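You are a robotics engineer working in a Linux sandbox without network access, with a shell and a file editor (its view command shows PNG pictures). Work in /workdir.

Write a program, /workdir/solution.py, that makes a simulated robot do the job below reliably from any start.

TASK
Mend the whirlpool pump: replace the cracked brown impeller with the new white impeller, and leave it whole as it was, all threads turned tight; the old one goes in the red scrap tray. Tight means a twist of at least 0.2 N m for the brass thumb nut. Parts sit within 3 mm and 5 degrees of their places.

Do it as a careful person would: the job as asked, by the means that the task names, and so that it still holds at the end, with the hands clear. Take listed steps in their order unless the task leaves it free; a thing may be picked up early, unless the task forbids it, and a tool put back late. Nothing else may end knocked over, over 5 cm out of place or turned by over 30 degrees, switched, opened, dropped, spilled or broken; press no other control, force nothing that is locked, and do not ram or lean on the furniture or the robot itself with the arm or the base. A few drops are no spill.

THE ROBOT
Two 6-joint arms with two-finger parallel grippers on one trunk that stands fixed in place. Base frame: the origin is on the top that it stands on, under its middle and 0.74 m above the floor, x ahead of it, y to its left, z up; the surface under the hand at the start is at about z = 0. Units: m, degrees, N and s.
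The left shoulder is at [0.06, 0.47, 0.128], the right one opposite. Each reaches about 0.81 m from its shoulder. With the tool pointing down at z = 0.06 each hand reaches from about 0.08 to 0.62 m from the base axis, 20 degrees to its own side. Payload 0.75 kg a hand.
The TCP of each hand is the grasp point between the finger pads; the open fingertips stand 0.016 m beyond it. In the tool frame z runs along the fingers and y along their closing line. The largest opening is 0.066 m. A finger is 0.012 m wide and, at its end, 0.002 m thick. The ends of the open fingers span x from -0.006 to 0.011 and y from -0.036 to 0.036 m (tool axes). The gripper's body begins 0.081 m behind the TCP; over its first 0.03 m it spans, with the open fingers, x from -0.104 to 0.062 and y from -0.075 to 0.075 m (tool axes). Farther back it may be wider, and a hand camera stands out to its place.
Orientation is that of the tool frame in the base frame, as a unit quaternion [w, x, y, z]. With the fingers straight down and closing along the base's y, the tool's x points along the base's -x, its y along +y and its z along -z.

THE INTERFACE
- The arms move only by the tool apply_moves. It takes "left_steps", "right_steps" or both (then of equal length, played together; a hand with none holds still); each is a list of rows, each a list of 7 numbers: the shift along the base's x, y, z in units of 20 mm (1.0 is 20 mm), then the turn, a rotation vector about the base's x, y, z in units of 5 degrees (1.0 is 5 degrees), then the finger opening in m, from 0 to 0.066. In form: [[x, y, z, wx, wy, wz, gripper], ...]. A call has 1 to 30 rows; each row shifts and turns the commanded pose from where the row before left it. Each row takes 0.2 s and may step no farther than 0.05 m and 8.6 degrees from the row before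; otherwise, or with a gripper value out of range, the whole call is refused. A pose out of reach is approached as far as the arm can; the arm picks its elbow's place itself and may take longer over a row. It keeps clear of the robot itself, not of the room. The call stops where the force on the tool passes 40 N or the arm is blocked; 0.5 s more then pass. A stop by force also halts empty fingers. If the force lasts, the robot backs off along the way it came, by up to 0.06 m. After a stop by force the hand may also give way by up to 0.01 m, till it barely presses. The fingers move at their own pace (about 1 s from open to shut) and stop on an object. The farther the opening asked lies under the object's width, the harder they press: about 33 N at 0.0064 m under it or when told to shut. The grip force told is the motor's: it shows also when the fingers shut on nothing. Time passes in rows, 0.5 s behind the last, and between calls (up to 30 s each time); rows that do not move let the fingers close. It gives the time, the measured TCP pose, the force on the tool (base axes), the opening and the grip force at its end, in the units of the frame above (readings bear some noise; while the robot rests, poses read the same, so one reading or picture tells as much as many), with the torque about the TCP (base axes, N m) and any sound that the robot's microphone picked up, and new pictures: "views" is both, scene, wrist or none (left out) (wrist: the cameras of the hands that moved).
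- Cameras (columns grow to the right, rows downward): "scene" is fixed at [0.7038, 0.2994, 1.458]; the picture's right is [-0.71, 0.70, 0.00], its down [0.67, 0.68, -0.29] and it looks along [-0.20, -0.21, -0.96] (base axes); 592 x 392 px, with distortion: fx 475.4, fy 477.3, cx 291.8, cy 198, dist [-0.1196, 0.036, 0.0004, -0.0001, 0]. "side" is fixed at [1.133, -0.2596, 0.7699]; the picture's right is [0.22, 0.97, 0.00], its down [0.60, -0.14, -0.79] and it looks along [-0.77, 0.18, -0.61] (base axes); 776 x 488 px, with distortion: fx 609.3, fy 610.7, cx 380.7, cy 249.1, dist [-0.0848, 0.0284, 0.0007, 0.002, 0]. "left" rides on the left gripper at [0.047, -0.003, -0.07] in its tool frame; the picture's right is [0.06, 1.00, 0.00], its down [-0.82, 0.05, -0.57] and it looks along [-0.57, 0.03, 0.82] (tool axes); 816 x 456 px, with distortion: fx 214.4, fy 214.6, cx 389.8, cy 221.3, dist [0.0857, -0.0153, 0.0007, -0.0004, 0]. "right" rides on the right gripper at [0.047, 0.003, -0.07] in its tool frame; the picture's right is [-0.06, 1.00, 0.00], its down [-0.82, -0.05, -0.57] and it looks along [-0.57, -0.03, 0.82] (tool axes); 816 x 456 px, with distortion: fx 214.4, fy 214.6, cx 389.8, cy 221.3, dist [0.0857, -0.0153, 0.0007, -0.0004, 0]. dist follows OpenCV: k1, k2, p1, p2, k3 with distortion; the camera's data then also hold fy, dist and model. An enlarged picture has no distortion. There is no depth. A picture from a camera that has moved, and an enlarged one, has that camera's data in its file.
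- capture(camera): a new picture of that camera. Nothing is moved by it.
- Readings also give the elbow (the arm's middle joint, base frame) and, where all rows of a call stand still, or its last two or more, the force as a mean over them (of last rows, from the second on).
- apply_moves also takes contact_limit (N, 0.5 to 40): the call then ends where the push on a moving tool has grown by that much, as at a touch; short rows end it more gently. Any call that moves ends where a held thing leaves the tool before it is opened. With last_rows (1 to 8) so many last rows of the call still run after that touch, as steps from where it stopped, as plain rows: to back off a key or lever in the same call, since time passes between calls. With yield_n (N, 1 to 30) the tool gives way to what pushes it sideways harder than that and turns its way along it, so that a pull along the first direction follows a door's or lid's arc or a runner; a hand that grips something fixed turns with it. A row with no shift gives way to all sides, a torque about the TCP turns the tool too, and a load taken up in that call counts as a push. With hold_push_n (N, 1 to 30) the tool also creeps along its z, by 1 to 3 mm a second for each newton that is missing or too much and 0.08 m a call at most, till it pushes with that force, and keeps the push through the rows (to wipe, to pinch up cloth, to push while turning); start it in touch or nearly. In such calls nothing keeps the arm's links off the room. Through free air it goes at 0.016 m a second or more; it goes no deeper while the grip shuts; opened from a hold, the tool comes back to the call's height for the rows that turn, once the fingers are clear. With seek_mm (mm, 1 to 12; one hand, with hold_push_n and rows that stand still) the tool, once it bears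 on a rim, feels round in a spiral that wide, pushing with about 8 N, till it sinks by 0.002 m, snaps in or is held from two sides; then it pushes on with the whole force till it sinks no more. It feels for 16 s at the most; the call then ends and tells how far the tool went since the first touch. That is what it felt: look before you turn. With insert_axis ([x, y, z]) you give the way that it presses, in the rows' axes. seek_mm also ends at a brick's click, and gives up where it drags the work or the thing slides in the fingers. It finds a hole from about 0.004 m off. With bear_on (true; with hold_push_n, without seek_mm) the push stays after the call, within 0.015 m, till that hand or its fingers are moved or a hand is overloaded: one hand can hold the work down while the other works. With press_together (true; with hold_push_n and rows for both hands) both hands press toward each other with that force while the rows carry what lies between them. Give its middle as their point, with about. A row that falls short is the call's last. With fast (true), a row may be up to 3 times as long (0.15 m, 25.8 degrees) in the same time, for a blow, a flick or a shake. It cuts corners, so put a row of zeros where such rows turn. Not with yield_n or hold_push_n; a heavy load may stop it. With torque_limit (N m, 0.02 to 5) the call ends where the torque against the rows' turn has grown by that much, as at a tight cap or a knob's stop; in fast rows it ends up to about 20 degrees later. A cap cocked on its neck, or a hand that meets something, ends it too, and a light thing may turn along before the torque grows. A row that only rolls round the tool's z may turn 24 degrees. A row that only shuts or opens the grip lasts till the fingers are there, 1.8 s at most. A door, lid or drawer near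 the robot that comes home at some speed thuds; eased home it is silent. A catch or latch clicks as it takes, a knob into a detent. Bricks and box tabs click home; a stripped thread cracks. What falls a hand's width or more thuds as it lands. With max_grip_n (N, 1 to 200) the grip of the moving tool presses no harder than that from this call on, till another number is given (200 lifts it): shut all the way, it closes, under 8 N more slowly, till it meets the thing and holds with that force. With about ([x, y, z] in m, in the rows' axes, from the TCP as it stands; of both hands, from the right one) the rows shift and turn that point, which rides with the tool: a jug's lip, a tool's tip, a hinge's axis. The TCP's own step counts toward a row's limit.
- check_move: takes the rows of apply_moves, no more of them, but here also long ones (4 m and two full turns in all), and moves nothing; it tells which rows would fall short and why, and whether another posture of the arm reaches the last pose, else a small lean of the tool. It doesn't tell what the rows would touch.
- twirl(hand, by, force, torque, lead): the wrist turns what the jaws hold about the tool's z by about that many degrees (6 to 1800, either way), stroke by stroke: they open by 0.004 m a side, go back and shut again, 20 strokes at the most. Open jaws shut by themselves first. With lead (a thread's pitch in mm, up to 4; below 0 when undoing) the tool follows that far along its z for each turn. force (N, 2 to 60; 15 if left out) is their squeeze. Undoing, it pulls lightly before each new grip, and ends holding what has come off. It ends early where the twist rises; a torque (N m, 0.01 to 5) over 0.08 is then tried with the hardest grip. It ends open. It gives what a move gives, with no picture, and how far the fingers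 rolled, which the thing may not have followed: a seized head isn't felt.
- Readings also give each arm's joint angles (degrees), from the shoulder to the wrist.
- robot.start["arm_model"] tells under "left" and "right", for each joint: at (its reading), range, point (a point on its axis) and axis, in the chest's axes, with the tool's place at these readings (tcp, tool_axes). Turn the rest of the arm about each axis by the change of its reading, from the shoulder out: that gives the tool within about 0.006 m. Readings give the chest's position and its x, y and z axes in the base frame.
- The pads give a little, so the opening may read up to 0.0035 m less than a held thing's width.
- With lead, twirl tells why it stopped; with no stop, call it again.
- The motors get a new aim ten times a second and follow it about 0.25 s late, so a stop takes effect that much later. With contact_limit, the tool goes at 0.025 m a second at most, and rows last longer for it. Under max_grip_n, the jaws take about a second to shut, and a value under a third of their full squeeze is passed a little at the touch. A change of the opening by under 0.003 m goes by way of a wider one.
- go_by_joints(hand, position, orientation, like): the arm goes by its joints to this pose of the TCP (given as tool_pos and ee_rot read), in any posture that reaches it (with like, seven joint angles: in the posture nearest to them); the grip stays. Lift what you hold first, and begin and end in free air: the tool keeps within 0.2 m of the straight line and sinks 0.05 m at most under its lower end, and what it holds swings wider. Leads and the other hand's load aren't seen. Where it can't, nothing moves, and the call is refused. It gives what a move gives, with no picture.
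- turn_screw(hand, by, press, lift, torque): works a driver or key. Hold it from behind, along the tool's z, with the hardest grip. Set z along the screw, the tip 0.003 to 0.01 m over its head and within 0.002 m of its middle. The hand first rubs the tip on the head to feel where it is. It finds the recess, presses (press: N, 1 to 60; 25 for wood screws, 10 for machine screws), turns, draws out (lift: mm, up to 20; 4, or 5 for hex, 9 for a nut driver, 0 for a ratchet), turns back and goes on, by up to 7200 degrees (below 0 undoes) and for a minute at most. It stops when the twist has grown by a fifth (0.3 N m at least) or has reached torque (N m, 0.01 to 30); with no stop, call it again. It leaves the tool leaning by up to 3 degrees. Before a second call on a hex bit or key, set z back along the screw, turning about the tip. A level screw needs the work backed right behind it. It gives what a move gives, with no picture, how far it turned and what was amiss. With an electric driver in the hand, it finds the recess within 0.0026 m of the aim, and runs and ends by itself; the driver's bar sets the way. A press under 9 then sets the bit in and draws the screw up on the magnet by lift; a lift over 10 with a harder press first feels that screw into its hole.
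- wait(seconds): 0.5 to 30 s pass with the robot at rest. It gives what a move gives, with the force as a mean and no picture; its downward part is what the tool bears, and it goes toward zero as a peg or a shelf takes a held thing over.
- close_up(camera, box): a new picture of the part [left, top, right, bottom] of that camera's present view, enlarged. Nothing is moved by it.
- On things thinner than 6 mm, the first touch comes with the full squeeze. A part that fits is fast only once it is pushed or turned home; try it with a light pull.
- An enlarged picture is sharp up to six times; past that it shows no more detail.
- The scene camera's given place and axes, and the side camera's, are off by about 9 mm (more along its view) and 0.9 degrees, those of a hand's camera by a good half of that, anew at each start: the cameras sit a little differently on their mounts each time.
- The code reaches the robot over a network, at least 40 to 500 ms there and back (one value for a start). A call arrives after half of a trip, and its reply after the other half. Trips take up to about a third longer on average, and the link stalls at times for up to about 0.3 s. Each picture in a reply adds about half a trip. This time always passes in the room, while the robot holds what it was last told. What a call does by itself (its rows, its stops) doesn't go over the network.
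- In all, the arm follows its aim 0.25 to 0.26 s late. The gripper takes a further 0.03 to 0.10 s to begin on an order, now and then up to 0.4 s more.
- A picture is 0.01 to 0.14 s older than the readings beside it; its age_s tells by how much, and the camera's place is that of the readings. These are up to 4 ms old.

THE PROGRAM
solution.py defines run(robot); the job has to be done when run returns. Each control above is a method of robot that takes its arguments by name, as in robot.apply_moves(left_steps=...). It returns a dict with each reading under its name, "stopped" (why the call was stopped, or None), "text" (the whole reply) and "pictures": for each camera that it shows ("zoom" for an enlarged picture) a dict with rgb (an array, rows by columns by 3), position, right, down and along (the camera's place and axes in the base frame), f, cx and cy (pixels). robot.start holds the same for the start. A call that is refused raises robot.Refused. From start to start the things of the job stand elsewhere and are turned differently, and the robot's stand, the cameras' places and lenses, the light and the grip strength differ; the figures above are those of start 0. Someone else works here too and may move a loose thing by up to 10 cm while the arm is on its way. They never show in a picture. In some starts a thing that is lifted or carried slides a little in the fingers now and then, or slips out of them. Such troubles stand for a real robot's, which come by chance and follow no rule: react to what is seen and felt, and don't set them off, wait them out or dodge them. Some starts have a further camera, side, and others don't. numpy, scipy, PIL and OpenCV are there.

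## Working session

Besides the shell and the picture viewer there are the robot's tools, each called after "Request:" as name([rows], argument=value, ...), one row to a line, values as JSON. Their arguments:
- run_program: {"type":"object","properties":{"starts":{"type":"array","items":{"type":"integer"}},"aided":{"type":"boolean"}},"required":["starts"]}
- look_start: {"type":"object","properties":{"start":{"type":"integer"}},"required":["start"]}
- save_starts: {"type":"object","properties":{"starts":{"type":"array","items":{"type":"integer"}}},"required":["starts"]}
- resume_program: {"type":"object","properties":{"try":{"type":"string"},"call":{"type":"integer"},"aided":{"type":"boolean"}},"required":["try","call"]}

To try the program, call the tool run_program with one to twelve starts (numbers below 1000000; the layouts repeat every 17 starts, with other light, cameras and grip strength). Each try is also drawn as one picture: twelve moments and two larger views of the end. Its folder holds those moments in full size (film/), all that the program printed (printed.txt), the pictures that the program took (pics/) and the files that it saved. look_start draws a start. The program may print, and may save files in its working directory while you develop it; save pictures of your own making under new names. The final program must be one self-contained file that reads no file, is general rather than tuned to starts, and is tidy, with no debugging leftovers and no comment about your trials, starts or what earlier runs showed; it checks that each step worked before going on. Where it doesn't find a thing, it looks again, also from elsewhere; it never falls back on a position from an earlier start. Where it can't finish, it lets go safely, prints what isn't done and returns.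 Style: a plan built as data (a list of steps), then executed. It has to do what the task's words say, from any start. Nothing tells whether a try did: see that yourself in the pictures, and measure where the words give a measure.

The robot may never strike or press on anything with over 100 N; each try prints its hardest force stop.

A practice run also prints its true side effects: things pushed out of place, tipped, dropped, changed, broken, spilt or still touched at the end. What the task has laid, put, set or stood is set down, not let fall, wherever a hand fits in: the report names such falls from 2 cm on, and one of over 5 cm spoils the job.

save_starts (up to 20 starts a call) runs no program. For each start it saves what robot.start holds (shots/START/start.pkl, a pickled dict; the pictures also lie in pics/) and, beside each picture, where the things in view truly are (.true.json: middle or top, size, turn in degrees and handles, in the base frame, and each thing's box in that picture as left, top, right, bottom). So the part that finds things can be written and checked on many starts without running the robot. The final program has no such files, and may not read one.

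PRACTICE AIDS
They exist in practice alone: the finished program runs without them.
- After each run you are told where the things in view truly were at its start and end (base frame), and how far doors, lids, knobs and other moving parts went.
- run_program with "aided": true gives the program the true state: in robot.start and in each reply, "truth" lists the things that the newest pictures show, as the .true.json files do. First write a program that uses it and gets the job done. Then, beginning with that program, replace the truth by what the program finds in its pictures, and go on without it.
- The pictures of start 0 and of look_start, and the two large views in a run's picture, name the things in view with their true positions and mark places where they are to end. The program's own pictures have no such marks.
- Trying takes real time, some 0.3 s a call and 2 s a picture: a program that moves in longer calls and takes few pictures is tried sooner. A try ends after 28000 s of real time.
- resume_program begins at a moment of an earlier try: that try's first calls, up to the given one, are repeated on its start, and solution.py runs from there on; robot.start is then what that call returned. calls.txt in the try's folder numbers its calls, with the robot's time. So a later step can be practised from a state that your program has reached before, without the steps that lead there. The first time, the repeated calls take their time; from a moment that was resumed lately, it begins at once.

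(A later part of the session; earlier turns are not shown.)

```bash
cd /workdir; cat src/e_room.py; cat src/f_eyes.py
```

```text
# ---------------------------------------------------------------- room for the arms

HAND_BALLS = np.array([(0, -55, -96, 22), (0, -20, -96, 22), (0, 20, -96, 22), (0, 55, -96, 22), (-76, 0, -108, 32),
                       (-90, 0, -95, 18), (-40, 0, -104, 25), (40, 0, -90, 22), (0, 0, -135, 38),
                       (0, 0, -170, 35)]) * MM
FINGER_BALLS = np.array([(2, 1, 12, 4), (1, 5, -8, 9), (0, 8, -35, 16), (0, 10, -62, 20)]) * MM
LINK_RADII = np.array([28, 28, 28, 28, 22, 16, 16, 19, 28, 28, 28, 28, 28, 28, 28]) * MM
SPINS = np.arange(-165.0, 166, 15)
LEANS, TILTED_LEANS = np.array([0.0, 10, 20, 30, 40, 45, 50]), np.arange(-50.0, 56, 5)
LEAFLET_TOP = 0.265
MAST_FOOT, MAST_AXIS, MAST_RADIUS = 0.08 * UP, unit(np.array([-0.3, 0, 1])), 0.035
WOBBLE, DETOUR = 12, 12


def outside(first, second):
    """The distance from a corner, given the distances from its two faces."""
    return np.hypot(excess(first), excess(second)) + np.minimum(np.maximum(first, second), 0)


class Room:
    """What stands on the table, and the choice of grips, places and routes that keep clear of it."""

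    def __init__(self, arms, parts):
        self.arms, self.parts = arms, parts
        self.pump = self.leaflet = self.tray = self.table = self.free = self.edges = None
        self.floor = LEAFLET_TOP

    def place_pump(self, at):
        self.pump = at
        for part in self.parts:
            if part.on_pump is not None:
                part.at = at @ part.on_pump

    def place_part(self, part, at):
        """Notes where a part was seen. One on the pump tells where that is, and a nut how high it is screwed."""
        if part.on_pump is None:
            part.at = at
            return
        shift = carry(at, UP * part.pinch) - part.middle
        if part.shape is NUT:
            height = np.clip(part.on_pump[2, 3] + shift[2], NUT_TIGHT, NUT_LOOSE + MM)
            shift[2] -= height - part.on_pump[2, 3]
            part.on_pump = shifted(part.seat, UP * (height - NUT_TIGHT))
        self.place_pump(shifted(self.pump, shift))

    def map_table(self, view, camera):
        """Notes for points all over the table how much bare wood lies round each."""
        points = grid(np.array([0.15, 0, 0]), 0.75, 0.01)
        wood, _ = view.read_off(view.tints["wood"], carry(inverse(camera), points))
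        wood = cv2.morphologyEx(wood.astype(np.uint8), cv2.MORPH_CLOSE, np.ones((2, 2), np.uint8))
        self.table = points[::3, ::3].reshape(-1, 3)
        self.free = 0.01 * cv2.distanceTransform(wood, cv2.DIST_L2, 5)[::3, ::3].ravel()
        if np.sum(self.free > 0.025) < 20:
            raise Trouble("the scene camera shows no table")
        self.edges = ConvexHull(self.table[self.free > 0.025, :2]).equations

    def on_table(self, spots):
        return np.max(spots[..., :2] @ self.edges[:, :2].T + self.edges[:, 2], -1) < 0.02

    def within_reach(self, spots):
        """Whether spots are on the table, and a hand can look down on them."""
        reach = np.min([lengths((spots - arm.shoulder)[..., :2]) for arm in self.arms], 0)
        return self.on_table(spots) & (reach > 0.17) & (reach < 0.72)

    def drums(self, *skipped):
        """The obstacles as upright drums: x, y, radius and top. The feet of the robot's mast and arms come first."""
        drums = [(0, 0, 0.05, 0.12), *[(*arm.shoulder[:2], 0.11, 0.12) for arm in self.arms]]
        if self.pump is not None:
            x, y, deck = self.pump[:3, 3]
            drums += [(x, y, 0.093, deck - 3 * MM)]
            drums += [(x, y, 0.022, 0.015) for x, y, _ in carry(self.pump, rectangle(0.07, 0.07, 0, 4))]
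            drums += [(*(self.pump @ stud)[:2, 3], 3 * MM, deck + STUD_TIP) for stud in STUDS]
        if self.tray is not None:
            drums += [(x, y, 0.008, 0.03) for x, y, _ in carry(self.tray, rectangle(0.074, 0.064, 0, 6))]
        for part in self.parts:
            if part.at is not None and not part.lost and part not in skipped:
                drums += part.drums()
        return np.array(drums)

    def clearance(self, arm, tools, opening, part=None, laden=False):
        """How far the arm keeps from all but the part, at each of these poses; if laden, with its load."""
        finger = FINGER_BALLS + [0, opening / 2, 0, 0]
        balls = [HAND_BALLS, finger, finger * [1, -1, 1, 1]]
        if laden:
            rim = carry(arm.grasp, circle(arm.load.radius - 0.01, 0.01, 8))
            balls.append(np.column_stack([rim, np.full(8, 0.01)]))
        balls = np.vstack(balls)
        hand = tools[..., None, :3, 3] + balls[:, :3] @ np.swapaxes(tools[..., :3, :3], -1, -2)
        elbow, wrist, _ = arm.skeleton(tools)
        links = [wrist + (elbow - wrist) * k for k in np.linspace(0, 1, 11)]
        links += [elbow + (arm.shoulder - elbow) * k for k in (0.1, 0.2, 0.3, 0.4)]
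        centres = np.concatenate([hand, np.stack(links, -2)], -2)
        drums = self.drums(part, arm.load)
        gaps = outside(lengths(centres[..., None, :2] - drums[:, :2]) - drums[:, 2], centres[..., 2:] - drums[:, 3])
        gaps = np.minimum(gaps.min(-1), lengths(np.cross(centres - MAST_FOOT, MAST_AXIS)) - MAST_RADIUS)
        if self.leaflet is not None:
            x, y, z = np.moveaxis(carry(inverse(self.leaflet), centres), -1, 0)
            front, back = -0.89 * (y + 0.0965) + 0.455 * z, 0.977 * (y - 0.0965) + 0.212 * z
            across = np.where(z > LEAFLET_TOP, np.hypot(y - 0.039, z - LEAFLET_TOP), np.maximum(front, back))
            gaps = np.minimum(gaps, outside(np.abs(x) - 0.21, across) - 0.008)
        gaps = gaps - np.concatenate([balls[:, 3], LINK_RADII])
        return np.minimum(gaps.min(-1), (hand[..., 2] - balls[:, 3] + 0.005 * (balls[:, 2] > 0)).min(-1) - self.floor)

    def costs(self, arm, tools, opening, rise=0.0, part=None, extra=0.0):
        """What it costs to work at these poses and rise from them; infinite where that can't be done."""
        ends = np.stack([tools, shifted(tools, UP * rise)])
        costs = extra + arm.strain(ends).max(0) + tilt_of(-tools) / 10
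        order = np.argsort(costs)
        judged, costs[order[300:]] = order[:300], np.inf
        gaps = self.clearance(arm, ends[:, judged], opening, part).min(0)
        costs[judged] += np.where(gaps > 0, np.interp(gaps, (0, 0.007, 0.025), (22, 1.8, 0)), np.inf)
        return costs

    def spots(self, part, tilts=(0,)):
        """The poses with these tilts at which a part can be laid on the free table, and what speaks against each.

        To stand up a part that is laid tilted, a hand needs more room round it and the middle of its reach.
        """
        drums = self.drums(part)
        taken = (lengths(self.table[:, None, :2] - drums[:, :2]) - drums[:, 2]).min(1)
        spare = np.minimum(self.free, taken) - part.radius
        extra = 5 * lengths((self.table - self.pump[:3, 3])[:, :2]) + 40 * excess(0.08 - spare)
        if any(tilts):
            reach = np.min([lengths((self.table - arm.shoulder)[:, :2]) for arm in self.arms], 0)
            extra += 10 + tilts[0] / 6 + 60 * excess(0.15 - spare) + 40 * excess(np.abs(reach - 0.37) - 0.06)
        chosen = np.flatnonzero(spare > 0.025)
        chosen = chosen[np.argsort(extra[chosen])[:400 // len(tilts)]]
        turned = [upright((0, 0, 0), yaw) @ part.resting(tilt) for yaw in range(0, 360, 30) for tilt in tilts]
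        goals = shifted(np.tile(turned, (len(chosen), 1, 1, 1)), self.table[chosen, None])
        return goals.reshape(-1, 4, 4), np.repeat(extra[chosen], len(turned))

    def ways_aside(self, part):
        """The sets of goals at which a part may be laid aside.

        A nut that can't be stood up at once is laid on its side, left to tip over onto that, or put on its head.
        """
        ways = ((0,), (84, -84), (115, -115), (180,))[part.endwise:4 if part.shape is NUT else 1]
        return [self.spots(part, tilts) for tilts in ways]

    def seats(self, part):
        """The poses in which a part sits in its place on the pump, and what speaks against each."""
        goals = [self.pump @ part.seat @ upright((0, 0, 0), yaw) for yaw in range(0, 360, part.period or 15)]
        return np.array(goals), np.zeros(len(goals))

    def in_tray(self):
        """The poses in which an impeller lies about in the middle of the red tray, and what speaks against each."""
        spots = grid(UP * 4 * MM, 0.012, 0.012).reshape(-1, 3)
        goals = [self.tray @ upright(spot, yaw) for spot in spots for yaw in range(0, 360, 20)]
        return np.array(goals), np.repeat(150 * lengths(spots[:, :2]), 18)

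    def best_goal(self, arm, part, grasp, goals):
        """The cost and the pose of the goal that an arm serves best with a part in this grasp.

        On the pump, the hand camera has to see enough of it: it must not look back, and better not outward.
        """
        poses, extra = goals
        if not len(poses):
            return np.inf, None
        tools = poses @ inverse(grasp)
        if poses[0, 2, 3] > DECK / 2:
            _, yaws, leans = grip_of(tools)
            outward = np.sum(heading(yaws) * (poses - self.pump)[:, :3, 3], 1) / norm(STUDS[0][:3, 3])
            extra = np.where(leans < -12, np.inf, extra + 3 * excess(outward) ** 2)
        costs = self.costs(arm, tools, part.opening, part.rise, part, extra)
        return costs.min(), poses[costs.argmin()]

    def best_grip(self, part, goals, at_work):
        """The cost, the arm and its tool's facing with which a part is best taken up to reach one of the goals.

        Where that can't be done well at once, it is taken up to be laid aside. A facing is the tool's pose for a grip
        at the origin.
        """
        options, axis, tilted = [], part.at[:3, 2], tilt_of(part.at) > 15
        middle = part.middle + UP * excess(0.012 - part.middle[2])
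        for arm in self.arms:
            yaws = np.append(bearing(middle - arm.shoulder) + SPINS, bearing(axis) + np.arange(0, 360 * tilted, 90))
            facings = grip_pose(np.zeros(3), yaws[:, None], TILTED_LEANS if tilted else LEANS).reshape(-1, 4, 4)
            askew = np.abs(facings[:, :3, 1] @ axis) * tilted
            askew = np.sqrt(excess(1 - askew ** 2)) if part.endwise else askew
            extra = np.where(askew < 0.72, 15 * askew + 120 * askew ** 2, np.inf) + 0.7 * (arm is not at_work)
            for failed in part.tried:
                extra += 30 * excess(1 - lengths((facings - failed).reshape(-1, 16)))
            costs = self.costs(arm, shifted(facings, middle), part.opening, part.rise, part, extra)
            options += [(cost, arm, facing) for cost, facing in zip(costs, facings) if np.isfinite(cost)]
        best = np.inf, None, None
        for detour, way in [(0, goals), *[(DETOUR, way) for way in self.ways_aside(part)]]:
            for cost, arm, facing in sorted(options, key=lambda option: option[0]):
                if cost + detour + way[1].min(initial=np.inf) < best[0]:
                    cost += detour + self.best_goal(arm, part, part.grasp(shifted(facing, part.middle)), way)[0]
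                    best = min(best, (cost, arm, facing), key=lambda option: option[0])
        return best

    def stance(self, nut):
        """The arm, its tool's facing and the range of rolls from that with which a nut is turned in the least time.

        Where the hand has to lean to reach the nut, it wobbles as it rolls, and that limits the range.
        """
        options, point, rolls = [], carry(self.pump @ nut.seat, UP * (nut.pinch + 3 * MM)), np.arange(-160.0, 161, 5)
        for arm, lean in product(self.arms, np.arange(0, 31, 2.5)):
            facing = grip_pose(np.zeros(3), bearing(point - arm.shoulder), lean)
            tools = shifted(rolled(facing, rolls), point)
            wobble = np.abs(angle_between(tools[:, :3, 1], UP) - 90)
            costs = self.costs(arm, tools, STROKE_GAP, 0.03, nut, np.where(wobble < WOBBLE, lean / 2, np.inf))
            for count in range(7, len(rolls) + 1):
                means = np.lib.stride_tricks.sliding_window_view(costs, count).mean(1)
                first = means.argmin()
                seconds = 2400 * 4.0 / (5 * count - 5) + 7 * means[first]
                options.append((seconds, arm, facing, rolls[first], rolls[first + count - 1]))
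        cost, *stance = min(options, key=lambda option: option[0])
        if not np.isfinite(cost):
            raise Trouble(f"no arm has room to turn {nut.name}")
        return stance

    def vantage(self, arms, point, places, at_work=None):
        """The best arm and pose among those that bring a point to one of these places in the tool's frame."""
        options = []
        for arm in arms:
            tools = grip_pose(np.zeros(3), (bearing(point - arm.shoulder) + SPINS)[:, None], LEANS).reshape(-1, 4, 4)
            tools[:, :3, 3] = point
            tools = np.concatenate([tools @ pose(-np.array(place)) for place in places])
            costs = self.costs(arm, tools, OPEN)
            options.append((costs.min() + 4 * (arm is not at_work), arm, tools[costs.argmin()]))
        cost, arm, tool = min(options, key=lambda option: option[0])
        if not np.isfinite(cost):
            raise NoRoom("no arm has room to look there")
        return arm, tool

    def route(self, arm, goal):
        """Poses that lead from the arm's aim to a goal: up, round the shoulder, and down again."""
        def polar(tool):
            point, yaw, lean = grip_of(tool)
            span = point - arm.shoulder
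            return np.array([norm(span[:2]), bearing(span), point[2], wrap(yaw - bearing(span)), lean])

        def poses(states):
            radius, waist, height, spin, lean = np.moveaxis(states, -1, 0)
            points = arm.shoulder * [1, 1, 0] + radius[..., None] * heading(waist) + height[..., None] * UP
            return arm.in_reach(grip_pose(points, waist + spin, lean))

        def via(end, radius, height, spin, lean):
            return [min(end[0], radius), end[1], max(end[2], height), end[3] * spin, max(end[4], lean)]

        start, end = polar(arm.as_true(arm.aim)), polar(goal)
        corners = np.array([[start, via(start, *choice), via(end, *choice), end] for choice in product(
            (1.0, 0.42, 0.34, 0.26), np.arange(0.15, 0.44, 0.035), (1, 0), (-90, 15, 35))])
        legs = np.diff(corners, axis=1)
        rows = np.max([np.hypot(np.hypot(legs[..., 0], legs[..., 2]), np.radians(legs[..., 1]) * corners[:, 1:, 0]) / 0.028,
                       np.hypot(np.abs(legs[..., 1] + legs[..., 3]), legs[..., 4]) / 8], 0)
        tools = poses(corners[:, :3, None] + legs[:, :, None] * np.linspace(0, 1, 13)[:, None])
        gaps = self.clearance(arm, shifted(tools, -0.012 * UP), arm.opening, laden=arm.load is not None)
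        ends = min(gaps[0, 0, 0], gaps[0, -1, -1], 0.0)
        blocked = (gaps < ends - 0.004) | (np.isinf(arm.strain(tools)) & np.isfinite(arm.strain(tools[0, 0, 0])))
        costs = np.sum((rows + 1) * (1 + 8 * np.mean(excess(1 - gaps / 0.04) ** 2, 2) + 1000 * blocked.mean(2)), 1)
< truncated lines 256-274 >
...."""

    def __init__(self, robot):
        self.robot, self.parts = robot, pump_parts()
        self.arms = [Arm(robot, side) for side in ("left", "right")]
        self.room = Room(self.arms, list(self.parts.values()))
        self.arm, self.pump_measured, self.scene = None, False, None

    @property
    def laden(self):
        """The arm that holds a part, if any does."""
        return next((arm for arm in self.arms if arm.load), None)

    def go(self, arm, goal):
        """Brings an arm to a pose through free air, after the other one has made way."""
        if arm is not self.arm:
            self.park()
            self.arm = arm
        arm.follow(self.room.route(arm, goal))
        if norm((arm.read - arm.aim)[:3, 3]) > 0.035:
            arm.aim = arm.read
            raise Trouble(f"the {arm.side} arm fell short of its goal")

    def park(self):
        if self.arm:
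            self.go(self.arm, self.arm.parking)
            self.arm = None

    def withdraw(self):
        for arm in sorted(self.arms, key=lambda arm: arm is not self.arm):
            if norm((arm.aim - arm.parking)[:3, 3]) > 0.02:
                self.go(arm, arm.parking)
        self.arm = None

    def prepare(self, arm):
        """Calibrates an arm's camera over bare wood before that arm first handles something."""
        points = self.room.table[np.argsort(-self.room.free)]
        points = points[np.abs(lengths(points - arm.shoulder) - 0.44) < 0.14]
        for point in points[:30:10]:
            if not arm.calibrated:
                arm.opening = 0.045
                self.go(*self.room.vantage([arm], point, [(-0.04, 0, 0.117)]))
                arm.calibrate()
        if not arm.calibrated:
            raise Trouble(f"the {arm.side} camera doesn't show its fingertips clearly")

    def survey(self):
        """Finds everything in the scene camera's picture, which the pump sets right once a hand has measured it."""
        self.withdraw()
        room, new = self.room, self.parts[NEW]
        view = View(self.robot.capture(camera="scene")["pictures"]["scene"])
        camera = view.pose
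        if self.pump_measured:
            score, pump = search_pattern(view, camera, self.pump_colours(), room.pump[:3, 3], 0.06, 0.015)
            camera, room.floor = shifted(camera, (room.pump - pump)[:3, 3] * (score > 0.7)), 0.0
        room.map_table(view, camera)

        def seek(pattern, pitch, yaws=(0,), height=0.0):
            return search_pattern(view, camera, pattern, MIDDLE + UP * height, 0.6, pitch, yaws, room.on_table)

        if not self.pump_measured:
            room.place_pump(seek(self.pump_colours(), 0.015, height=DECK)[1])
        _, room.tray = seek(TRAY_COLOURS, 0.02, np.arange(0, 180, 20))
        _, leaflet = seek(LEAFLET_COLOURS, 0.025, np.arange(0, 360, 12))
        faces_away = (inverse(leaflet) @ room.pump)[1, 3] > 0.03
        room.leaflet = leaflet @ upright((0, 0, 0), 180 * faces_away)
        if all(part.on_pump is not None for part in self.parts.values() if part is not new):
            score, new.at = seek(IMPELLER_COLOURS, 0.01)
            new.lost, self.scene = score < 0.88, (view, camera)

    def pump_colours(self):
        return PUMP_COLOURS if self.parts[LID].on_pump is not None else PUMP_COLOURS[:-1]

    def pump_shape(self):
        """The pump with what is on it just now."""
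        closed = self.parts[LID].on_pump is not None
        shape = list(FLANGE if closed else RIM)
        for part in self.parts.values():
            if part.on_pump is not None and not (closed and part.shape is IMPELLER):
                shape += moved(part.shape, part.on_pump)
        return shape + [body for stud in STUDS for body in moved(STUD, stud)]

    def overlook(self, spot):
        """Looks from high above for the pump round a spot and measures its turn; tells whether it is there."""
        room, point, shape = self.room, spot + UP * DECK, self.pump_shape()
        arm, tool = room.vantage(self.arms, point, [(0, 0, 0.2)], self.arm)
        self.go(arm, tool)
        views = arm.look()
        _, at = search_pattern(views[0], arm.camera, self.pump_colours(), point, 0.15, 0.015)
        guesses = [shifted(at, (at - arm.camera)[:3, 3] * k) for k in (-0.06, -0.03, 0, 0.03, 0.06)]
        central = [body for body in shape if norm(body.middle[:2]) < MM]
        at, _ = arm.find(views, central, guesses, 0.02, (12, 12, 12, 4, 4, 4))
        views = arm.look(at[:3, 3], 0.11)[::-1]
        guesses = [at @ upright((0, 0, 0), yaw) for yaw in range(0, 360, 5)]
        at, _ = arm.find(views, [body for body in shape if body not in central], guesses, 0.004, (3, 3, 3, 2, 2, 4))
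        at, share = arm.fit(views, shape, at, (6, 6, 6, 3, 3, 3))
        self.pump_measured = share > 0.5
        if self.pump_measured:
            room.place_pump(arm.level(at))
        return self.pump_measured

    def see_load(self, arm, views):
        """Measures how the held part sits in the fingers, where it may have slid or swung, and masks it."""
        part = arm.load
        at, share = arm.fit(views, part.shape, arm.tool @ arm.grasp, part.slack(3, 3))
        if share < 0.62:
            guesses = [arm.tool @ pose([0, 0, PADS + slide * MM], turn([0, swing, skew])) @ pose(-PADS * UP) @ arm.grasp
                       for swing in range(-30, 31, 10) for slide in (-4, 0, 4, 8) for skew in (-15, 0, 15)]
            pictures = [view.yellowness() for view in views if part.shape is NUT] + views
            at, share = max((at, share), arm.find(pictures, part.shape, guesses, 0.008, part.slack(3, 5), 6),
                            key=lambda found: found[1])
        if share > 0.4:
            arm.grasp = inverse(arm.tool) @ at
        arm.mask(views, part.shape, arm.tool @ arm.grasp)

    def see_pump(self, arm, part=None, span=0.0):
        """Measures the pump anew from close by. Gives the pose in its frame of a part that is held or on it."""
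        room = self.room
        views = arm.look(part.at[:3, 3] + UP * 0.01 if part and part.shape is NUT and not span else None)
        if arm.load:
            self.see_load(arm, views)
        if arm.load and arm.load.name == LID:
            return self.glimpse_pump(arm, views)
        if span:
            guesses = [room.pump @ upright(UP * z * MM, yaw) for z in (-12, -4, 4, 12) for yaw in (-5, 0, 5)]
            at, share = arm.find(views, self.pump_shape(), guesses, span, (8, 8, 8, 3, 3, 3))
        else:
            at, share = arm.fit(views, self.pump_shape(), room.pump, (4, 4, 2, 1.5, 1.5, 1.5))
        if share < 0.5:
            if span:
                self.pump_measured = False
                raise Trouble("the pump is not where it was")
            return self.see_pump(arm, part, 0.03)
        seen = arm.load and inverse(at) @ arm.tool @ arm.grasp
        if part and part is not arm.load:
            guesses = [shifted(at @ part.on_pump, UP * z * MM) for z in range(-6, 7, 2)]
            seen, share = arm.find(views, part.shape, guesses, 0.002, part.slack(3, 2))
            seen = inverse(at) @ seen
        room.place_pump(arm.level(at))
        if arm.load:
            arm.load.at = arm.tool @ arm.grasp
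        if share < 0.5:
            part.on_pump, part.lost = None, True
            raise Trouble(f"{part.name} is not in its place on the pump")
        if part and part.on_pump is not None and part.shape is NUT:
            room.place_part(part, shifted(part.at, UP * (seen - part.on_pump)[2, 3]))
        return seen

    def glimpse_pump(self, arm, views):
        """Like see_pump with the cover in the hand, which hides all but some of the flange, at best."""
        at, share = arm.fit(views, FLANGE, self.room.pump, (2.5, 2.5, 2, 0.2, 0.2, 0.2))
        if share > 0.35:
            self.room.place_pump(at)
        arm.load.at = arm.tool @ arm.grasp
        return inverse(self.room.pump) @ arm.load.at

    def views_of(self, arm, part, point=None, radius=0.0):
        """The hand camera's pictures with the other parts masked; for a fallen nut, their yellowness as well."""
        views = arm.look(point, radius)
        for other in self.parts.values():
            if other is not part and other.at is not None and not other.lost:
                if other.shape is NUT or other.on_pump is None:
                    arm.mask(views, other.shape, other.at)
        fallen = part.shape is NUT and point is not None and (part.lost or tilt_of(part.at) > 15)
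        return [view.yellowness() for view in views if fallen] + views

    def see_part(self, arm, part, span=0.0):
        """Measures a part anew where it should be."""
        views = self.views_of(arm, part, part.middle if part.shape is NUT else None, 0.03 + span)
        if span:
            yaws = range(-30, 30, 10) if part.period == 60 else (-6, 0, 6) if part.period else (0,)
            heights, slack = ((-12, -4, 4, 12), (8, 6)) if span > 0.015 else ((-5, 0, 5), (6, 3))
            guesses = [shifted(part.at, UP * z * MM) @ upright((0, 0, 0), yaw) for z in heights for yaw in yaws]
            at, share = arm.find(views, part.shape, guesses, span, part.slack(*slack), 6)
        else:
            at, share = arm.fit(views, part.shape, part.at, part.slack(3, 2))
        if share > 0.57:
            self.room.place_part(part, at)
        elif not span:
            self.see_part(arm, part, 0.02)
        elif part.on_pump is not None:
            self.see_pump(arm, part, 0.03)
        else:
            part.lost = True
            raise Trouble(f"{part.name} is not where it should be")

    def see_tray(self, spot):
        """Looks for the red tray round a spot, past the brown impeller; tells whether it is there."""
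        old, room = self.parts[OLD], self.room
        arm, tool = room.vantage(self.arms, spot, ASLANT if self.laden else [OVERHEAD], self.arm)
        self.go(arm, tool)
        views = arm.look()
        if arm.load:
            self.see_load(arm, views)
        else:
            arm.mask(views, old.shape, old.at)
        score, at = search_pattern(views[0], arm.camera, TRAY_COLOURS, spot, 0.12, 0.015, np.arange(0, 180, 15))
        if score > 0.8:
            room.tray = at
        return score > 0.8

    # ---- looking for what is lost

    def round_about(self, spot, pitch):
        """Spots all over the table that are within reach, the nearest to one first."""
        spots = grid(spot * [1, 1, 0], 1.0, pitch)
        return sorted(spots[self.room.within_reach(spots)], key=lambda other: norm(other - spot))

    @staticmethod
    def sweep(name, look, spots):
        """Looks for a thing at one spot after the other, as far as an arm has room to, till it is found."""
        for spot in spots:
            with suppress(NoRoom):
                if look(spot):
                    return
        raise Missing(f"{name} is nowhere to be seen")

    def find_pump(self):
        """Measures the pump where the scene camera shows it; failing that, looks all round."""
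        self.survey()
        self.sweep("the pump", self.overlook, self.round_about(self.room.pump[:3, 3], 0.15))
        self.survey()

    def find_tray(self):
        """Measures the red tray where it was; failing that, where the scene camera now shows it, and all round."""
        if not self.see_tray(self.room.tray[:3, 3]):
            self.survey()
            self.sweep("the red tray", self.see_tray, self.round_about(self.room.tray[:3, 3], 0.18))

    def changes(self):
        """The places on the table at which the scene camera shows something new that no known part explains."""
        self.withdraw()
        before, camera = self.scene
        now = View(self.robot.capture(camera="scene")["pictures"]["scene"])
        now.hidden = cv2.dilate(before.tints["dark"].astype(np.uint8), np.ones((9, 9), np.uint8))
        for part in self.parts.values():
            if part.at is not None and not part.lost:
                now.hide(carry(inverse(camera) @ part.at, circle(part.radius + 0.01, part.height / 2)))
        points = carry(camera, now.rays(now.changed_spots(before)))
        eye = camera[:3, 3]
        return eye + (points - eye) * (eye[2] / (eye[2] - points[:, 2:]))

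    def hiding_places(self, last):
        """Where to look for a thing: where it last was, where the scene has changed, and then all round."""
        yield last
        yield from sorted(self.changes()[:5], key=lambda spot: norm(spot - last))
        yield from self.round_about(last, 0.13)

    def inspect(self, part, spot):
        """Looks from above for a part in any pose round a spot, on the pump or the table; tells whether it is there."""
        room = self.room
        levels = (room.pump[2, 3], 0.0) if norm((spot - room.pump[:3, 3])[:2]) < 0.11 else (0.0,)
        arm, tool = room.vantage(self.arms, spot + UP * levels[0], [OVERHEAD], self.arm)
        self.prepare(arm)
        arm.opening = OPEN
        self.go(arm, tool)
        for level in levels:
            at = self.pick_out(arm, part, spot + UP * level)
            if at is not None:
                part.at, part.lost = at, False
                seen = inverse(room.pump @ part.seat) @ at
                if part.shape is NUT and norm(seen[:2, 3]) < 0.007 and abs(seen[2, 3]) < 0.014 and tilt_of(seen) < 8:
                    part.on_pump = shifted(part.seat, UP * (NUT_LOOSE - NUT_TIGHT))
                    room.place_pump(room.pump)
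                return True
        return False

    def pick_out(self, arm, part, spot):
        """The pose in which the hand camera shows a part round a spot of the table or the pump's deck, or None."""
        views, span, heights = self.views_of(arm, part), 0.075, (-6, 8, 24) if spot[2] else (0,)
        if part.shape is NUT:
            score, at = search_pattern(views[0], arm.camera, NUT_COLOURS, spot, 0.13, 0.006)
            if score < 0.75:
                return None
            spot, span = at[:3, 3], 0.02
            views = self.views_of(arm, part, spot + UP * 0.013, 0.04)
        guesses = [shifted(rest, spot + UP * z * MM) for rest in part.rests() for z in heights]
        at, share = arm.find(views, part.shape, guesses, span, part.slack(10, 12), 16)
        inside = carry(inverse(arm.camera) @ at, circle(0.6 * part.radius, part.height / 3))
        pale, seen = views[-1].read_off(views[-1].tints["pale"], inside)
        right_colour = (pale.sum() > 0.3 * seen.sum()) == (part.name in (NEW, LID))
        borne = not spot[2] or norm((carry(at, UP * part.height / 2) - self.room.pump[:3, 3])[:2]) < 0.1
        return at if share > 0.57 and seen.mean() > 0.6 and right_colour and borne else None

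    def locate(self, part):
        """Finds a part that is not where it should be."""
        part.lost, part.on_pump, part.endwise = True, None, False
        spots = self.hiding_places(carry(part.at, UP * part.height / 2) * [1, 1, 0])
        self.sweep(part.name, partial(self.inspect, part), filter(self.room.within_reach, spots))
```

```bash
cd /workdir; cat src/a_geom.py src/c_shapes.py; cat mk.sh full.sh brief.sh; cat exp/x7.py exp/x8.py; ls runs | tail -20
```

```text
from contextlib import suppress
from copy import copy
from dataclasses import dataclass
from functools import cached_property, partial
from itertools import product

import cv2
import numpy as np
from scipy.spatial import ConvexHull
from scipy.spatial.transform import Rotation

MM = 0.001
UP = np.array([0.0, 0.0, 1.0])


# ---------------------------------------------------------------- poses

def pose(position=(0, 0, 0), rotation=None):
    """A 4 x 4 pose from a position and a 3 x 3 rotation."""
    matrix = np.eye(4)
    matrix[:3, 3] = position
    if rotation is not None:
        matrix[:3, :3] = rotation
    return matrix


def turn(vector):
    """The rotation matrix of a rotation vector given in degrees."""
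    return cv2.Rodrigues(np.radians(np.asarray(vector, float)))[0]


def turn_vector(rotation):
    return Rotation.from_matrix(rotation[:3, :3]).as_rotvec(degrees=True)


def turn_onto(first, second):
    """The shortest rotation from one direction to another."""
    return turn(unit(np.cross(first, second)) * angle_between(first, second))


def upright(position, yaw=0.0):
    return pose(position, turn([0, 0, yaw]))


def inverse(matrix):
    return pose(-matrix[:3, :3].T @ matrix[:3, 3], matrix[:3, :3].T)


def carry(matrix, points):
    return np.asarray(points) @ matrix[:3, :3].T + matrix[:3, 3]


def yaw_of(matrix):
    return np.degrees(np.arctan2(matrix[1, 0] - matrix[0, 1], matrix[0, 0] + matrix[1, 1]))


def tilt_of(matrix):
    return angle_between(matrix[..., :3, 2], UP)


def shifted(at, shift):
    at = np.array(at)
    at[..., :3, 3] += shift
    return at


def offset(to, start):
    """The shift and the turn (degrees) from one pose to another, as six numbers in the base's axes."""
    return np.concatenate([to[:3, 3] - start[:3, 3], turn_vector(to @ inverse(start))])


def displaced(at, by):
    """The reverse of offset."""
    return pose(at[:3, 3] + by[:3], turn(by[3:]) @ at[:3, :3])


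def heading(angle):
    angle = np.radians(angle)
    return np.stack([np.cos(angle), np.sin(angle), np.zeros_like(angle)], -1)


def bearing(vector):
    return np.degrees(np.arctan2(vector[..., 1], vector[..., 0]))


def wrap(angle):
    return (angle + 180) % 360 - 180


def norm(vector):
    return float(np.linalg.norm(vector))


def lengths(vectors):
    return np.linalg.norm(vectors, axis=-1)


def unit(vectors):
    return vectors / (lengths(vectors)[..., None] + 1e-12)


def angle_between(first, second):
    return np.degrees(np.arccos(np.clip(np.sum(first * second, -1), -1, 1)))


def excess(values):
    return np.maximum(values, 0)


def grid(middle, span, pitch):
    """A level square of points round a middle."""
    ticks = np.arange(-np.ceil(span / pitch), np.ceil(span / pitch) + 1) * pitch
    return middle + np.stack(np.meshgrid(ticks, ticks, [0.0]), -1)[:, :, 0]


def circle(radius, height, count=16):
    return radius * heading(np.arange(count) * 360 / count) + height * UP


def polygon(corners, count):
    """So many points on each side of a closed polygon."""
    corners = np.array(corners, float)
    return np.vstack([np.linspace(a, b, count, endpoint=False) for a, b in zip(corners, np.roll(corners, -1, 0))])


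def rectangle(half_x, half_y, height, count=6):
    return polygon([(half_x * i, half_y * j, height) for i, j in ((1, 1), (-1, 1), (-1, -1), (1, -1))], count)




# ---------------------------------------------------------------- the things of the job (lengths in mm)

NUTS = ("the first nut", "the second nut", "the third nut")
OLD, NEW, LID = "the brown impeller", "the white impeller", "the cover"

DECK = 135 * MM
NUT_TIGHT, NUT_LOOSE, STUD_TIP, SHAFT_TIP = 6 * MM, 12 * MM, 21 * MM, 26 * MM
STUDS = [upright(78 * MM * heading(angle), angle) for angle in (90, -20, 200)]

FLANGE = [Lathe([(93.5, -8.8, "o+"), (93.5, 0, "o+")], facets=24)]
COVER = [
    Lathe([(60, 0, "e-"), (60, 6, "o-"), (52.9, 6, "x"), (52.9, 24.7, "o"), (49.4, 29, "o"), (24.9, 29, "x"),
           (24.9, 64, "o"), (20, 64, "e+")], facets=32),
    Lathe([(13.5, 54, "x"), (13.5, 91.7, "o"), (9, 91.7, "e+")], pose([0, 0, 15.7 * MM], turn([90, 0, 0]))),
    *[Lathe([(13, 0, "o"), (13, 6, "o")], stud, arc=115) for stud in STUDS],
]
RIM = [
    *FLANGE,
    Lathe([(55.3, 0.5, "e-"), (51.45, 0.5, "e+")]),
]
STUD = [Lathe([(3, 0, "e-"), (3, 19.9, "o-"), (1.9, 21, "o-")])]
NUT = [Lathe([(7.35, 0, "e"), (7.35, 24.5, "x"), (13.05, 24.5, "o"), (13.05, 38, "o"), (3.1, 38, "e+")])]
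VANE = [Ridge((*start, 12.9), (*end, 12.9), 6, sign) for start, end, sign in (
    ((14.2, -0.2), (24.6, 10.1), -1), ((24.9, 10.6), (29.9, 24.6), -1),
    ((12.4, 1.6), (22.8, 11.9), 1), ((22.5, 11.4), (27.5, 25.4), 1))]
IMPELLER = [
    Lathe([(40, 0.8, "o"), (40, 2.6, "o"), (12, 2.6, "x"), (12, 30.1, "o"), (10.1, 32, "e")], facets=32),
    *[edge for angle in range(0, 360, 60) for edge in moved(VANE, upright((0, 0, 0), angle))],
]

NUT_BULK = np.array([(0, 0, 13, 38)]) * MM
IMPELLER_BULK = np.array([(0, 0, 40, 11), (0, 0, 12, 32)]) * MM
COVER_BULK = np.array([*[(*stud[:2, 3] / MM, 13, 5) for stud in STUDS], (0, -62, 14, 29), (0, -79, 14, 29),
                       (0, 0, 60, 5), (0, 0, 53, 27), (0, 0, 25, 64)]) * MM

BOARD = pose([0, -29 * MM, 132 * MM], turn([63, 0, 0]))
PUMP_COLOURS = [(circle(68, 0), "dark", True), (circle(86, 0), "dark", True), (circle(112, 0), "dark", False),
                (circle(36, 29), "pale", True)]
IMPELLER_COLOURS = [(np.vstack([circle(34, 5), circle(18, 15, 8)]), "pale", True), (circle(52, 0), "pale", False)]
NUT_COLOURS = [(circle(5, 13, 8), "brass", True), (circle(36, 13), "brass", False)]
TRAY_COLOURS = [(rectangle(71, 61, 28), "red", True), (rectangle(92, 82, 22), "red", False),
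                (np.vstack([rectangle(42, 34, 4, 4), circle(20, 4, 8)]), "plain red", True)]
LEAFLET_COLOURS = [(carry(BOARD, rectangle(x * MM, y * MM, 0, 8)) / MM, "paper", inside)
                   for x, y, inside in ((198, 136, True), (150, 90, True), (225, 164, False), (250, 190, False))]


def finger_edges(opening):
    """The edges of both fingertips as the hand camera sees them, in the tool's frame."""
    edges, y = [], opening / 2 / MM + 0.2
    for side in (-1, 1):
        near, far, back = (7.5, side * y, 16), (-2.3, side * y, 16), (7.5, side * (y + 1.5), 16)
        for start, end, count in ((far, near, 16), ((-12.4, side * (y + 2.6), -14), far, 24),
                                  (near, back, 2), (back, (13.7, side * (y + 14), -14), 24)):
            edges.append(Ridge(start, end, count, -side))
    return edges


def finger_outline(opening, side):
    corners = np.array([[-2.3, 0, 16], [7.5, 0, 16], [7.5, 2, 16], [17, 18, -25], [30, 40, -50], [0, 60, -60],
                        [-19, 3, -50]]) * MM + [0, opening / 2, 0]
    corners *= [1, side, 1]
    return polygon(corners, 7)


@dataclass(eq=False)
class Part:
    """A loose part of the pump, with its frame at the middle of its underside. Lengths are in metres."""

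    name: str
    shape: list
    bulk: np.ndarray            # upright drums that hold it: x, y, radius and top
    pinch: float                # the height at which it is gripped
    period: int                 # the turn after which it looks the same, 0 for a round thing
    seat: np.ndarray            # its place in the pump's frame
    on_pump: np.ndarray = None  # where it is in that frame, as long as it is on the pump
    at: np.ndarray = None
    lost: bool = False
    endwise: bool = False       # whether it lies on its side and is to be gripped by its ends
    thread: float = 0.0         # the degrees that a nut is still to be undone
    tried: tuple = ()           # the facings of the tool with which it could not be taken where it is

    @property
    def radius(self):
        return np.max(lengths(self.bulk[:, :2]) + self.bulk[:, 2])

    @property
    def height(self):
        return self.bulk[-1, 3]

    @property
    def width(self):
        return self.height if self.endwise else 2 * self.bulk[-1, 2]

    @property
    def opening(self):
        return min(self.width + (0.012 if self.endwise else 0.02), 0.066)

    @property
    def rise(self):
        """How far the hand goes up to be well clear of it."""
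        return self.height - self.pinch + 0.04

    @property
    def middle(self):
        """The point at which it is gripped. A thing that isn't upright is taken higher, for the fingertips' sake."""
        if self.endwise:
            return carry(self.at, UP * self.height / 2) + UP * 6 * MM
        return carry(self.at, UP * self.pinch) + UP * MM * np.interp(tilt_of(self.at), (45, 75, 180), (0, 1.5, 5))

    def drums(self):
        """Upright drums that hold it as it stands or lies: x, y, radius and top."""
        if tilt_of(self.at) > 45:
            x, y, z = carry(self.at, UP * self.height / 2)
            return [(x, y, np.hypot(self.radius, self.height / 2), z + self.radius)]
        tops = carry(self.at, self.bulk[:, [0, 1, 3]])
        return list(np.column_stack([tops[:, :2], self.bulk[:, 2], tops[:, 2]]))

    def resting(self, tilt):
        """Its pose when it is tilted about its y axis and touches a level surface, with its centre over the origin."""
        radii, heights = (self.shape[0].points - [0, self.height / 2]).T
        lift = np.max(radii * abs(np.sin(np.radians(tilt))) - heights * np.cos(np.radians(tilt)))
        return pose(UP * lift, turn([0, tilt, 0])) @ pose(-UP * self.height / 2)

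    def rests(self):
        """The poses in which it may come to rest over the origin of a level surface, or lean on something there."""
        tilts = [(0, 1), (22, 8)] + [(55, 12), (80, 18), (180, 1)] * (self.shape is NUT)
        return [upright((0, 0, 0), yaw) @ self.resting(tilt) @ upright((0, 0, 0), spin - yaw)
                for tilt, count in tilts for yaw in np.arange(count) * 360 / count
                for spin in range(0, self.period or 1, 30 if tilt else 12)]

    def grasp(self, tool):
        """Its pose in the frame of a tool that grips it. The pads turn a round part square to themselves."""
        grasp = inverse(tool) @ self.at
        if self.period:
            return grasp
        axis, pivot = grasp[:3, 2], carry(inverse(tool), self.middle)
        grasp = pose(pivot, turn_onto(axis, unit(axis * ((0, 1, 0) if self.endwise else (1, 0, 1))))) @ pose(-pivot) @ grasp
        return grasp @ upright((0, 0, 0), bearing(-grasp[2]) if self.endwise else bearing(grasp[1]) - 90)

    def slack(self, shift, tilt):
        return [shift, shift, shift, tilt, tilt, tilt if self.period else 0.01]


def pump_parts():
    """The parts by name, as they are at the start."""
    nuts = [Part(name, NUT, NUT_BULK, 0.030, 0, shifted(stud, UP * NUT_TIGHT), thread=2400)
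            for name, stud in zip(NUTS, STUDS)]
    old, new = (Part(name, IMPELLER, IMPELLER_BULK, 0.027, 60, pose(UP * 4 * MM)) for name in (OLD, NEW))
    cover = Part(LID, COVER, COVER_BULK, 0.044, 360, pose())
    for part in (*nuts, old, cover):
        part.on_pump = part.seat
    return {part.name: part for part in (*nuts, old, new, cover)}
#!/bin/bash
cd /workdir; cat src/[a-h]_*.py "$@" > solution.py; python3 -m py_compile solution.py
#!/bin/bash
awk -v a=${2:-0} -v b=${3:-99999} '$1>=a && $1<=b' runs/$1/log.txt | grep -v "twist" | sed 's/  */ /g' | cut -c1-${4:-170}
#!/bin/bash
# brief.sh RUN from to : log without sends/twists
awk -v a=${2:-0} -v b=${3:-99999} '$1>=a && $1<=b' runs/$1/log.txt | grep -v "^ *[0-9]* *[0-9.]* *\(>\|twist\|TRUTH\|#\|pattern\)" | cut -c1-110

# ---- experiment: each nut two rounds out and tight again
def probe(job,name):
    nut=job.parts[name];say('UNSCREW',name[4:])
    s=job.set_round(nut,1);s.loosen()
    for _ in range(2): s.spin();job.recentre(nut,s)
    job.leave(nut);job.tighten(nut)
PLAN=PLAN[:1]+[(n,probe,n) for n in NUTS]

# ---- experiment: the third nut in pieces, with the nut's place in the tool's frame after each
_send2=Arm.send;ST={'on':False}
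def peek(a):
    j,nut=ST['job'],ST['nut']
    views=j.views_of(a,nut,nut.middle,0.04)
    at,share=a.find(views,nut.shape,[nut.at],0.012,nut.slack(6,3),4)
    m=carry(at,UP*nut.pinch);t=carry(inverse(a.tool),m)
    say(f"PEEK {share:.2f} tool[{mm(t)}] world[{mm(m)}] J{np.round(a.reply[a.side+'_joint angles'],1).tolist()}")
def send2(a,moves):
    if not ST['on'] or len(moves)<7: 
        _send2(a,moves)
        if ST['on']: peek(a)
        return
    for k in range(-1,len(moves),3):
        _send2(a,moves[max(k,0):k+3]);peek(a)
Arm.send=send2
def probe(job,name):
    nut=job.parts[name];say('UNSCREW',name[4:]);ST.update(job=job,nut=nut)
    s=job.set_round(nut,1);s.loosen();ST['on']=True
    try:
        for _ in range(2): s.spin();job.recentre(nut,s)
    except Trouble: pass
    ST['on']=False;job.leave(nut)
PLAN=PLAN[:1]+[(n,probe,n) for n in NUTS[2:]]
026_start4
027_start141
027_start143
027_start157
028_start0
029_start158
029_start159
029_start163
029_start171
030_start159
031_start158
031_start159
031_start163
031_start2
032_start172
032_start173
032_start178
032_start179
033_start178
033_start179
```

```bash
cd /workdir; cp -r src bak/src9; ./brief.sh 032_start172 250 620 | head -120; cat runs/032_start172/printed.txt | head -40
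```

```text
 250  463.2   LET_GO left
 254  466.6 UNSCREW third nut
 254  466.6  SET_ROUND third nut 1
 254  466.6   = stance (right [-0.2 -0.3 7.0] y55.7 ax(1.4,2.1) DOWN -130 160)
 257  484.1   = see_pump [-73.2 -26.8 6.6] y-160.0 ax(0.2,0.1)
 265  494.5  LOOSEN
 286  536.1  = recentre 0.007408
 302  566.3  = recentre 0.00855
 317  594.8  = recentre 0.01057
 332  624.6  = recentre 0.01166
 333  627.1  !!TROUBLE the right arm was stopped in row 8 (right hand): the held thing left the tool; the comm
 333  627.1 RECOVER
 335  630.5 UNSCREW third nut
 335  630.5  SET_ROUND third nut 1
 335  630.5   = stance (right [0.0 0.0 7.0] y0.0 ax(0.0,0.0) DOWN -130 160)
 337  639.2   = see_pump [-73.0 -26.7 12.3] y-160.0 ax(-0.2,0.0)
 400  724.2   !!TROUBLE the fingers do not get round the third nut
 400  724.2 RECOVER
 402  727.1 UNSCREW third nut
 402  727.1  SET_ROUND third nut 1
 402  727.1   = stance (right [-0.2 -0.2 7.0] y54.7 ax(1.4,2.0) DOWN -125 160)
 404  732.4   = see_pump [-73.2 -26.8 12.3] y-160.0 ax(0.2,0.1)
 424  766.5  !!TROUBLE the right arm was stopped in row 9 (right hand): the held thing left the tool; the comm
 424  766.5 RECOVER
 426  769.8 UNSCREW third nut
 426  769.8  SET_ROUND third nut 1
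 426  769.8   = stance (right [-0.2 -0.2 7.0] y54.7 ax(1.4,2.0) DOWN -125 160)
 428  777.9   = see_pump [-73.2 -26.8 11.5] y-160.0 ax(-0.2,0.2)
 449  808.0   !!TROUBLE the fingers do not get round the third nut
 449  808.0 RECOVER
 451  811.0 UNSCREW third nut
 451  811.0  SET_ROUND third nut 1
 451  811.0   = stance (right [-0.5 -0.7 6.9] y54.2 ax(4.4,6.1) DOWN -120 160)
 453  815.8   = see_pump [-73.2 -26.7 12.0] y-160.0 ax(-0.1,-0.0)
 467  841.8  !!TROUBLE the fingers have no nut between them
 467  841.8 RECOVER
 469  845.1 UNSCREW third nut
 469  845.1  SET_ROUND third nut 1
 469  845.1   = stance (right [-0.5 -0.7 6.9] y54.3 ax(4.4,6.1) DOWN -115 160)
 472  857.8   !!TROUBLE the third nut is not in its place on the pump
 472  857.8 RECOVER
 474  863.2 GIVE_UP
 474  863.2  WITHDRAW
find the pump and the things round it
unscrew the first nut and lay it aside
unscrew the second nut and lay it aside
unscrew the third nut and lay it aside
   (call 333, t 627.1)
  the right arm was stopped in row 8 (right hand): the held thing left the tool; the commanded pose is now the measured one
   (call 400, t 724.2)
  the fingers do not get round the third nut
   (call 424, t 766.5)
  the right arm was stopped in row 9 (right hand): the held thing left the tool; the commanded pose is now the measured one
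   (call 449, t 808.0)
  the fingers do not get round the third nut
   (call 467, t 841.8)
  the fingers have no nut between them
   (call 472, t 857.8)
  the third nut is not in its place on the pump
Not done: unscrew the third nut and lay it aside; lift the cover off and lay it aside; pull the brown impeller off and put it in the red tray; push the white impeller onto the shaft; put the cover back; screw the first nut on tight; screw the second nut on tight; screw the third nut on tight; take the hands away
sim 871.3 real 1580 cpu 107
```

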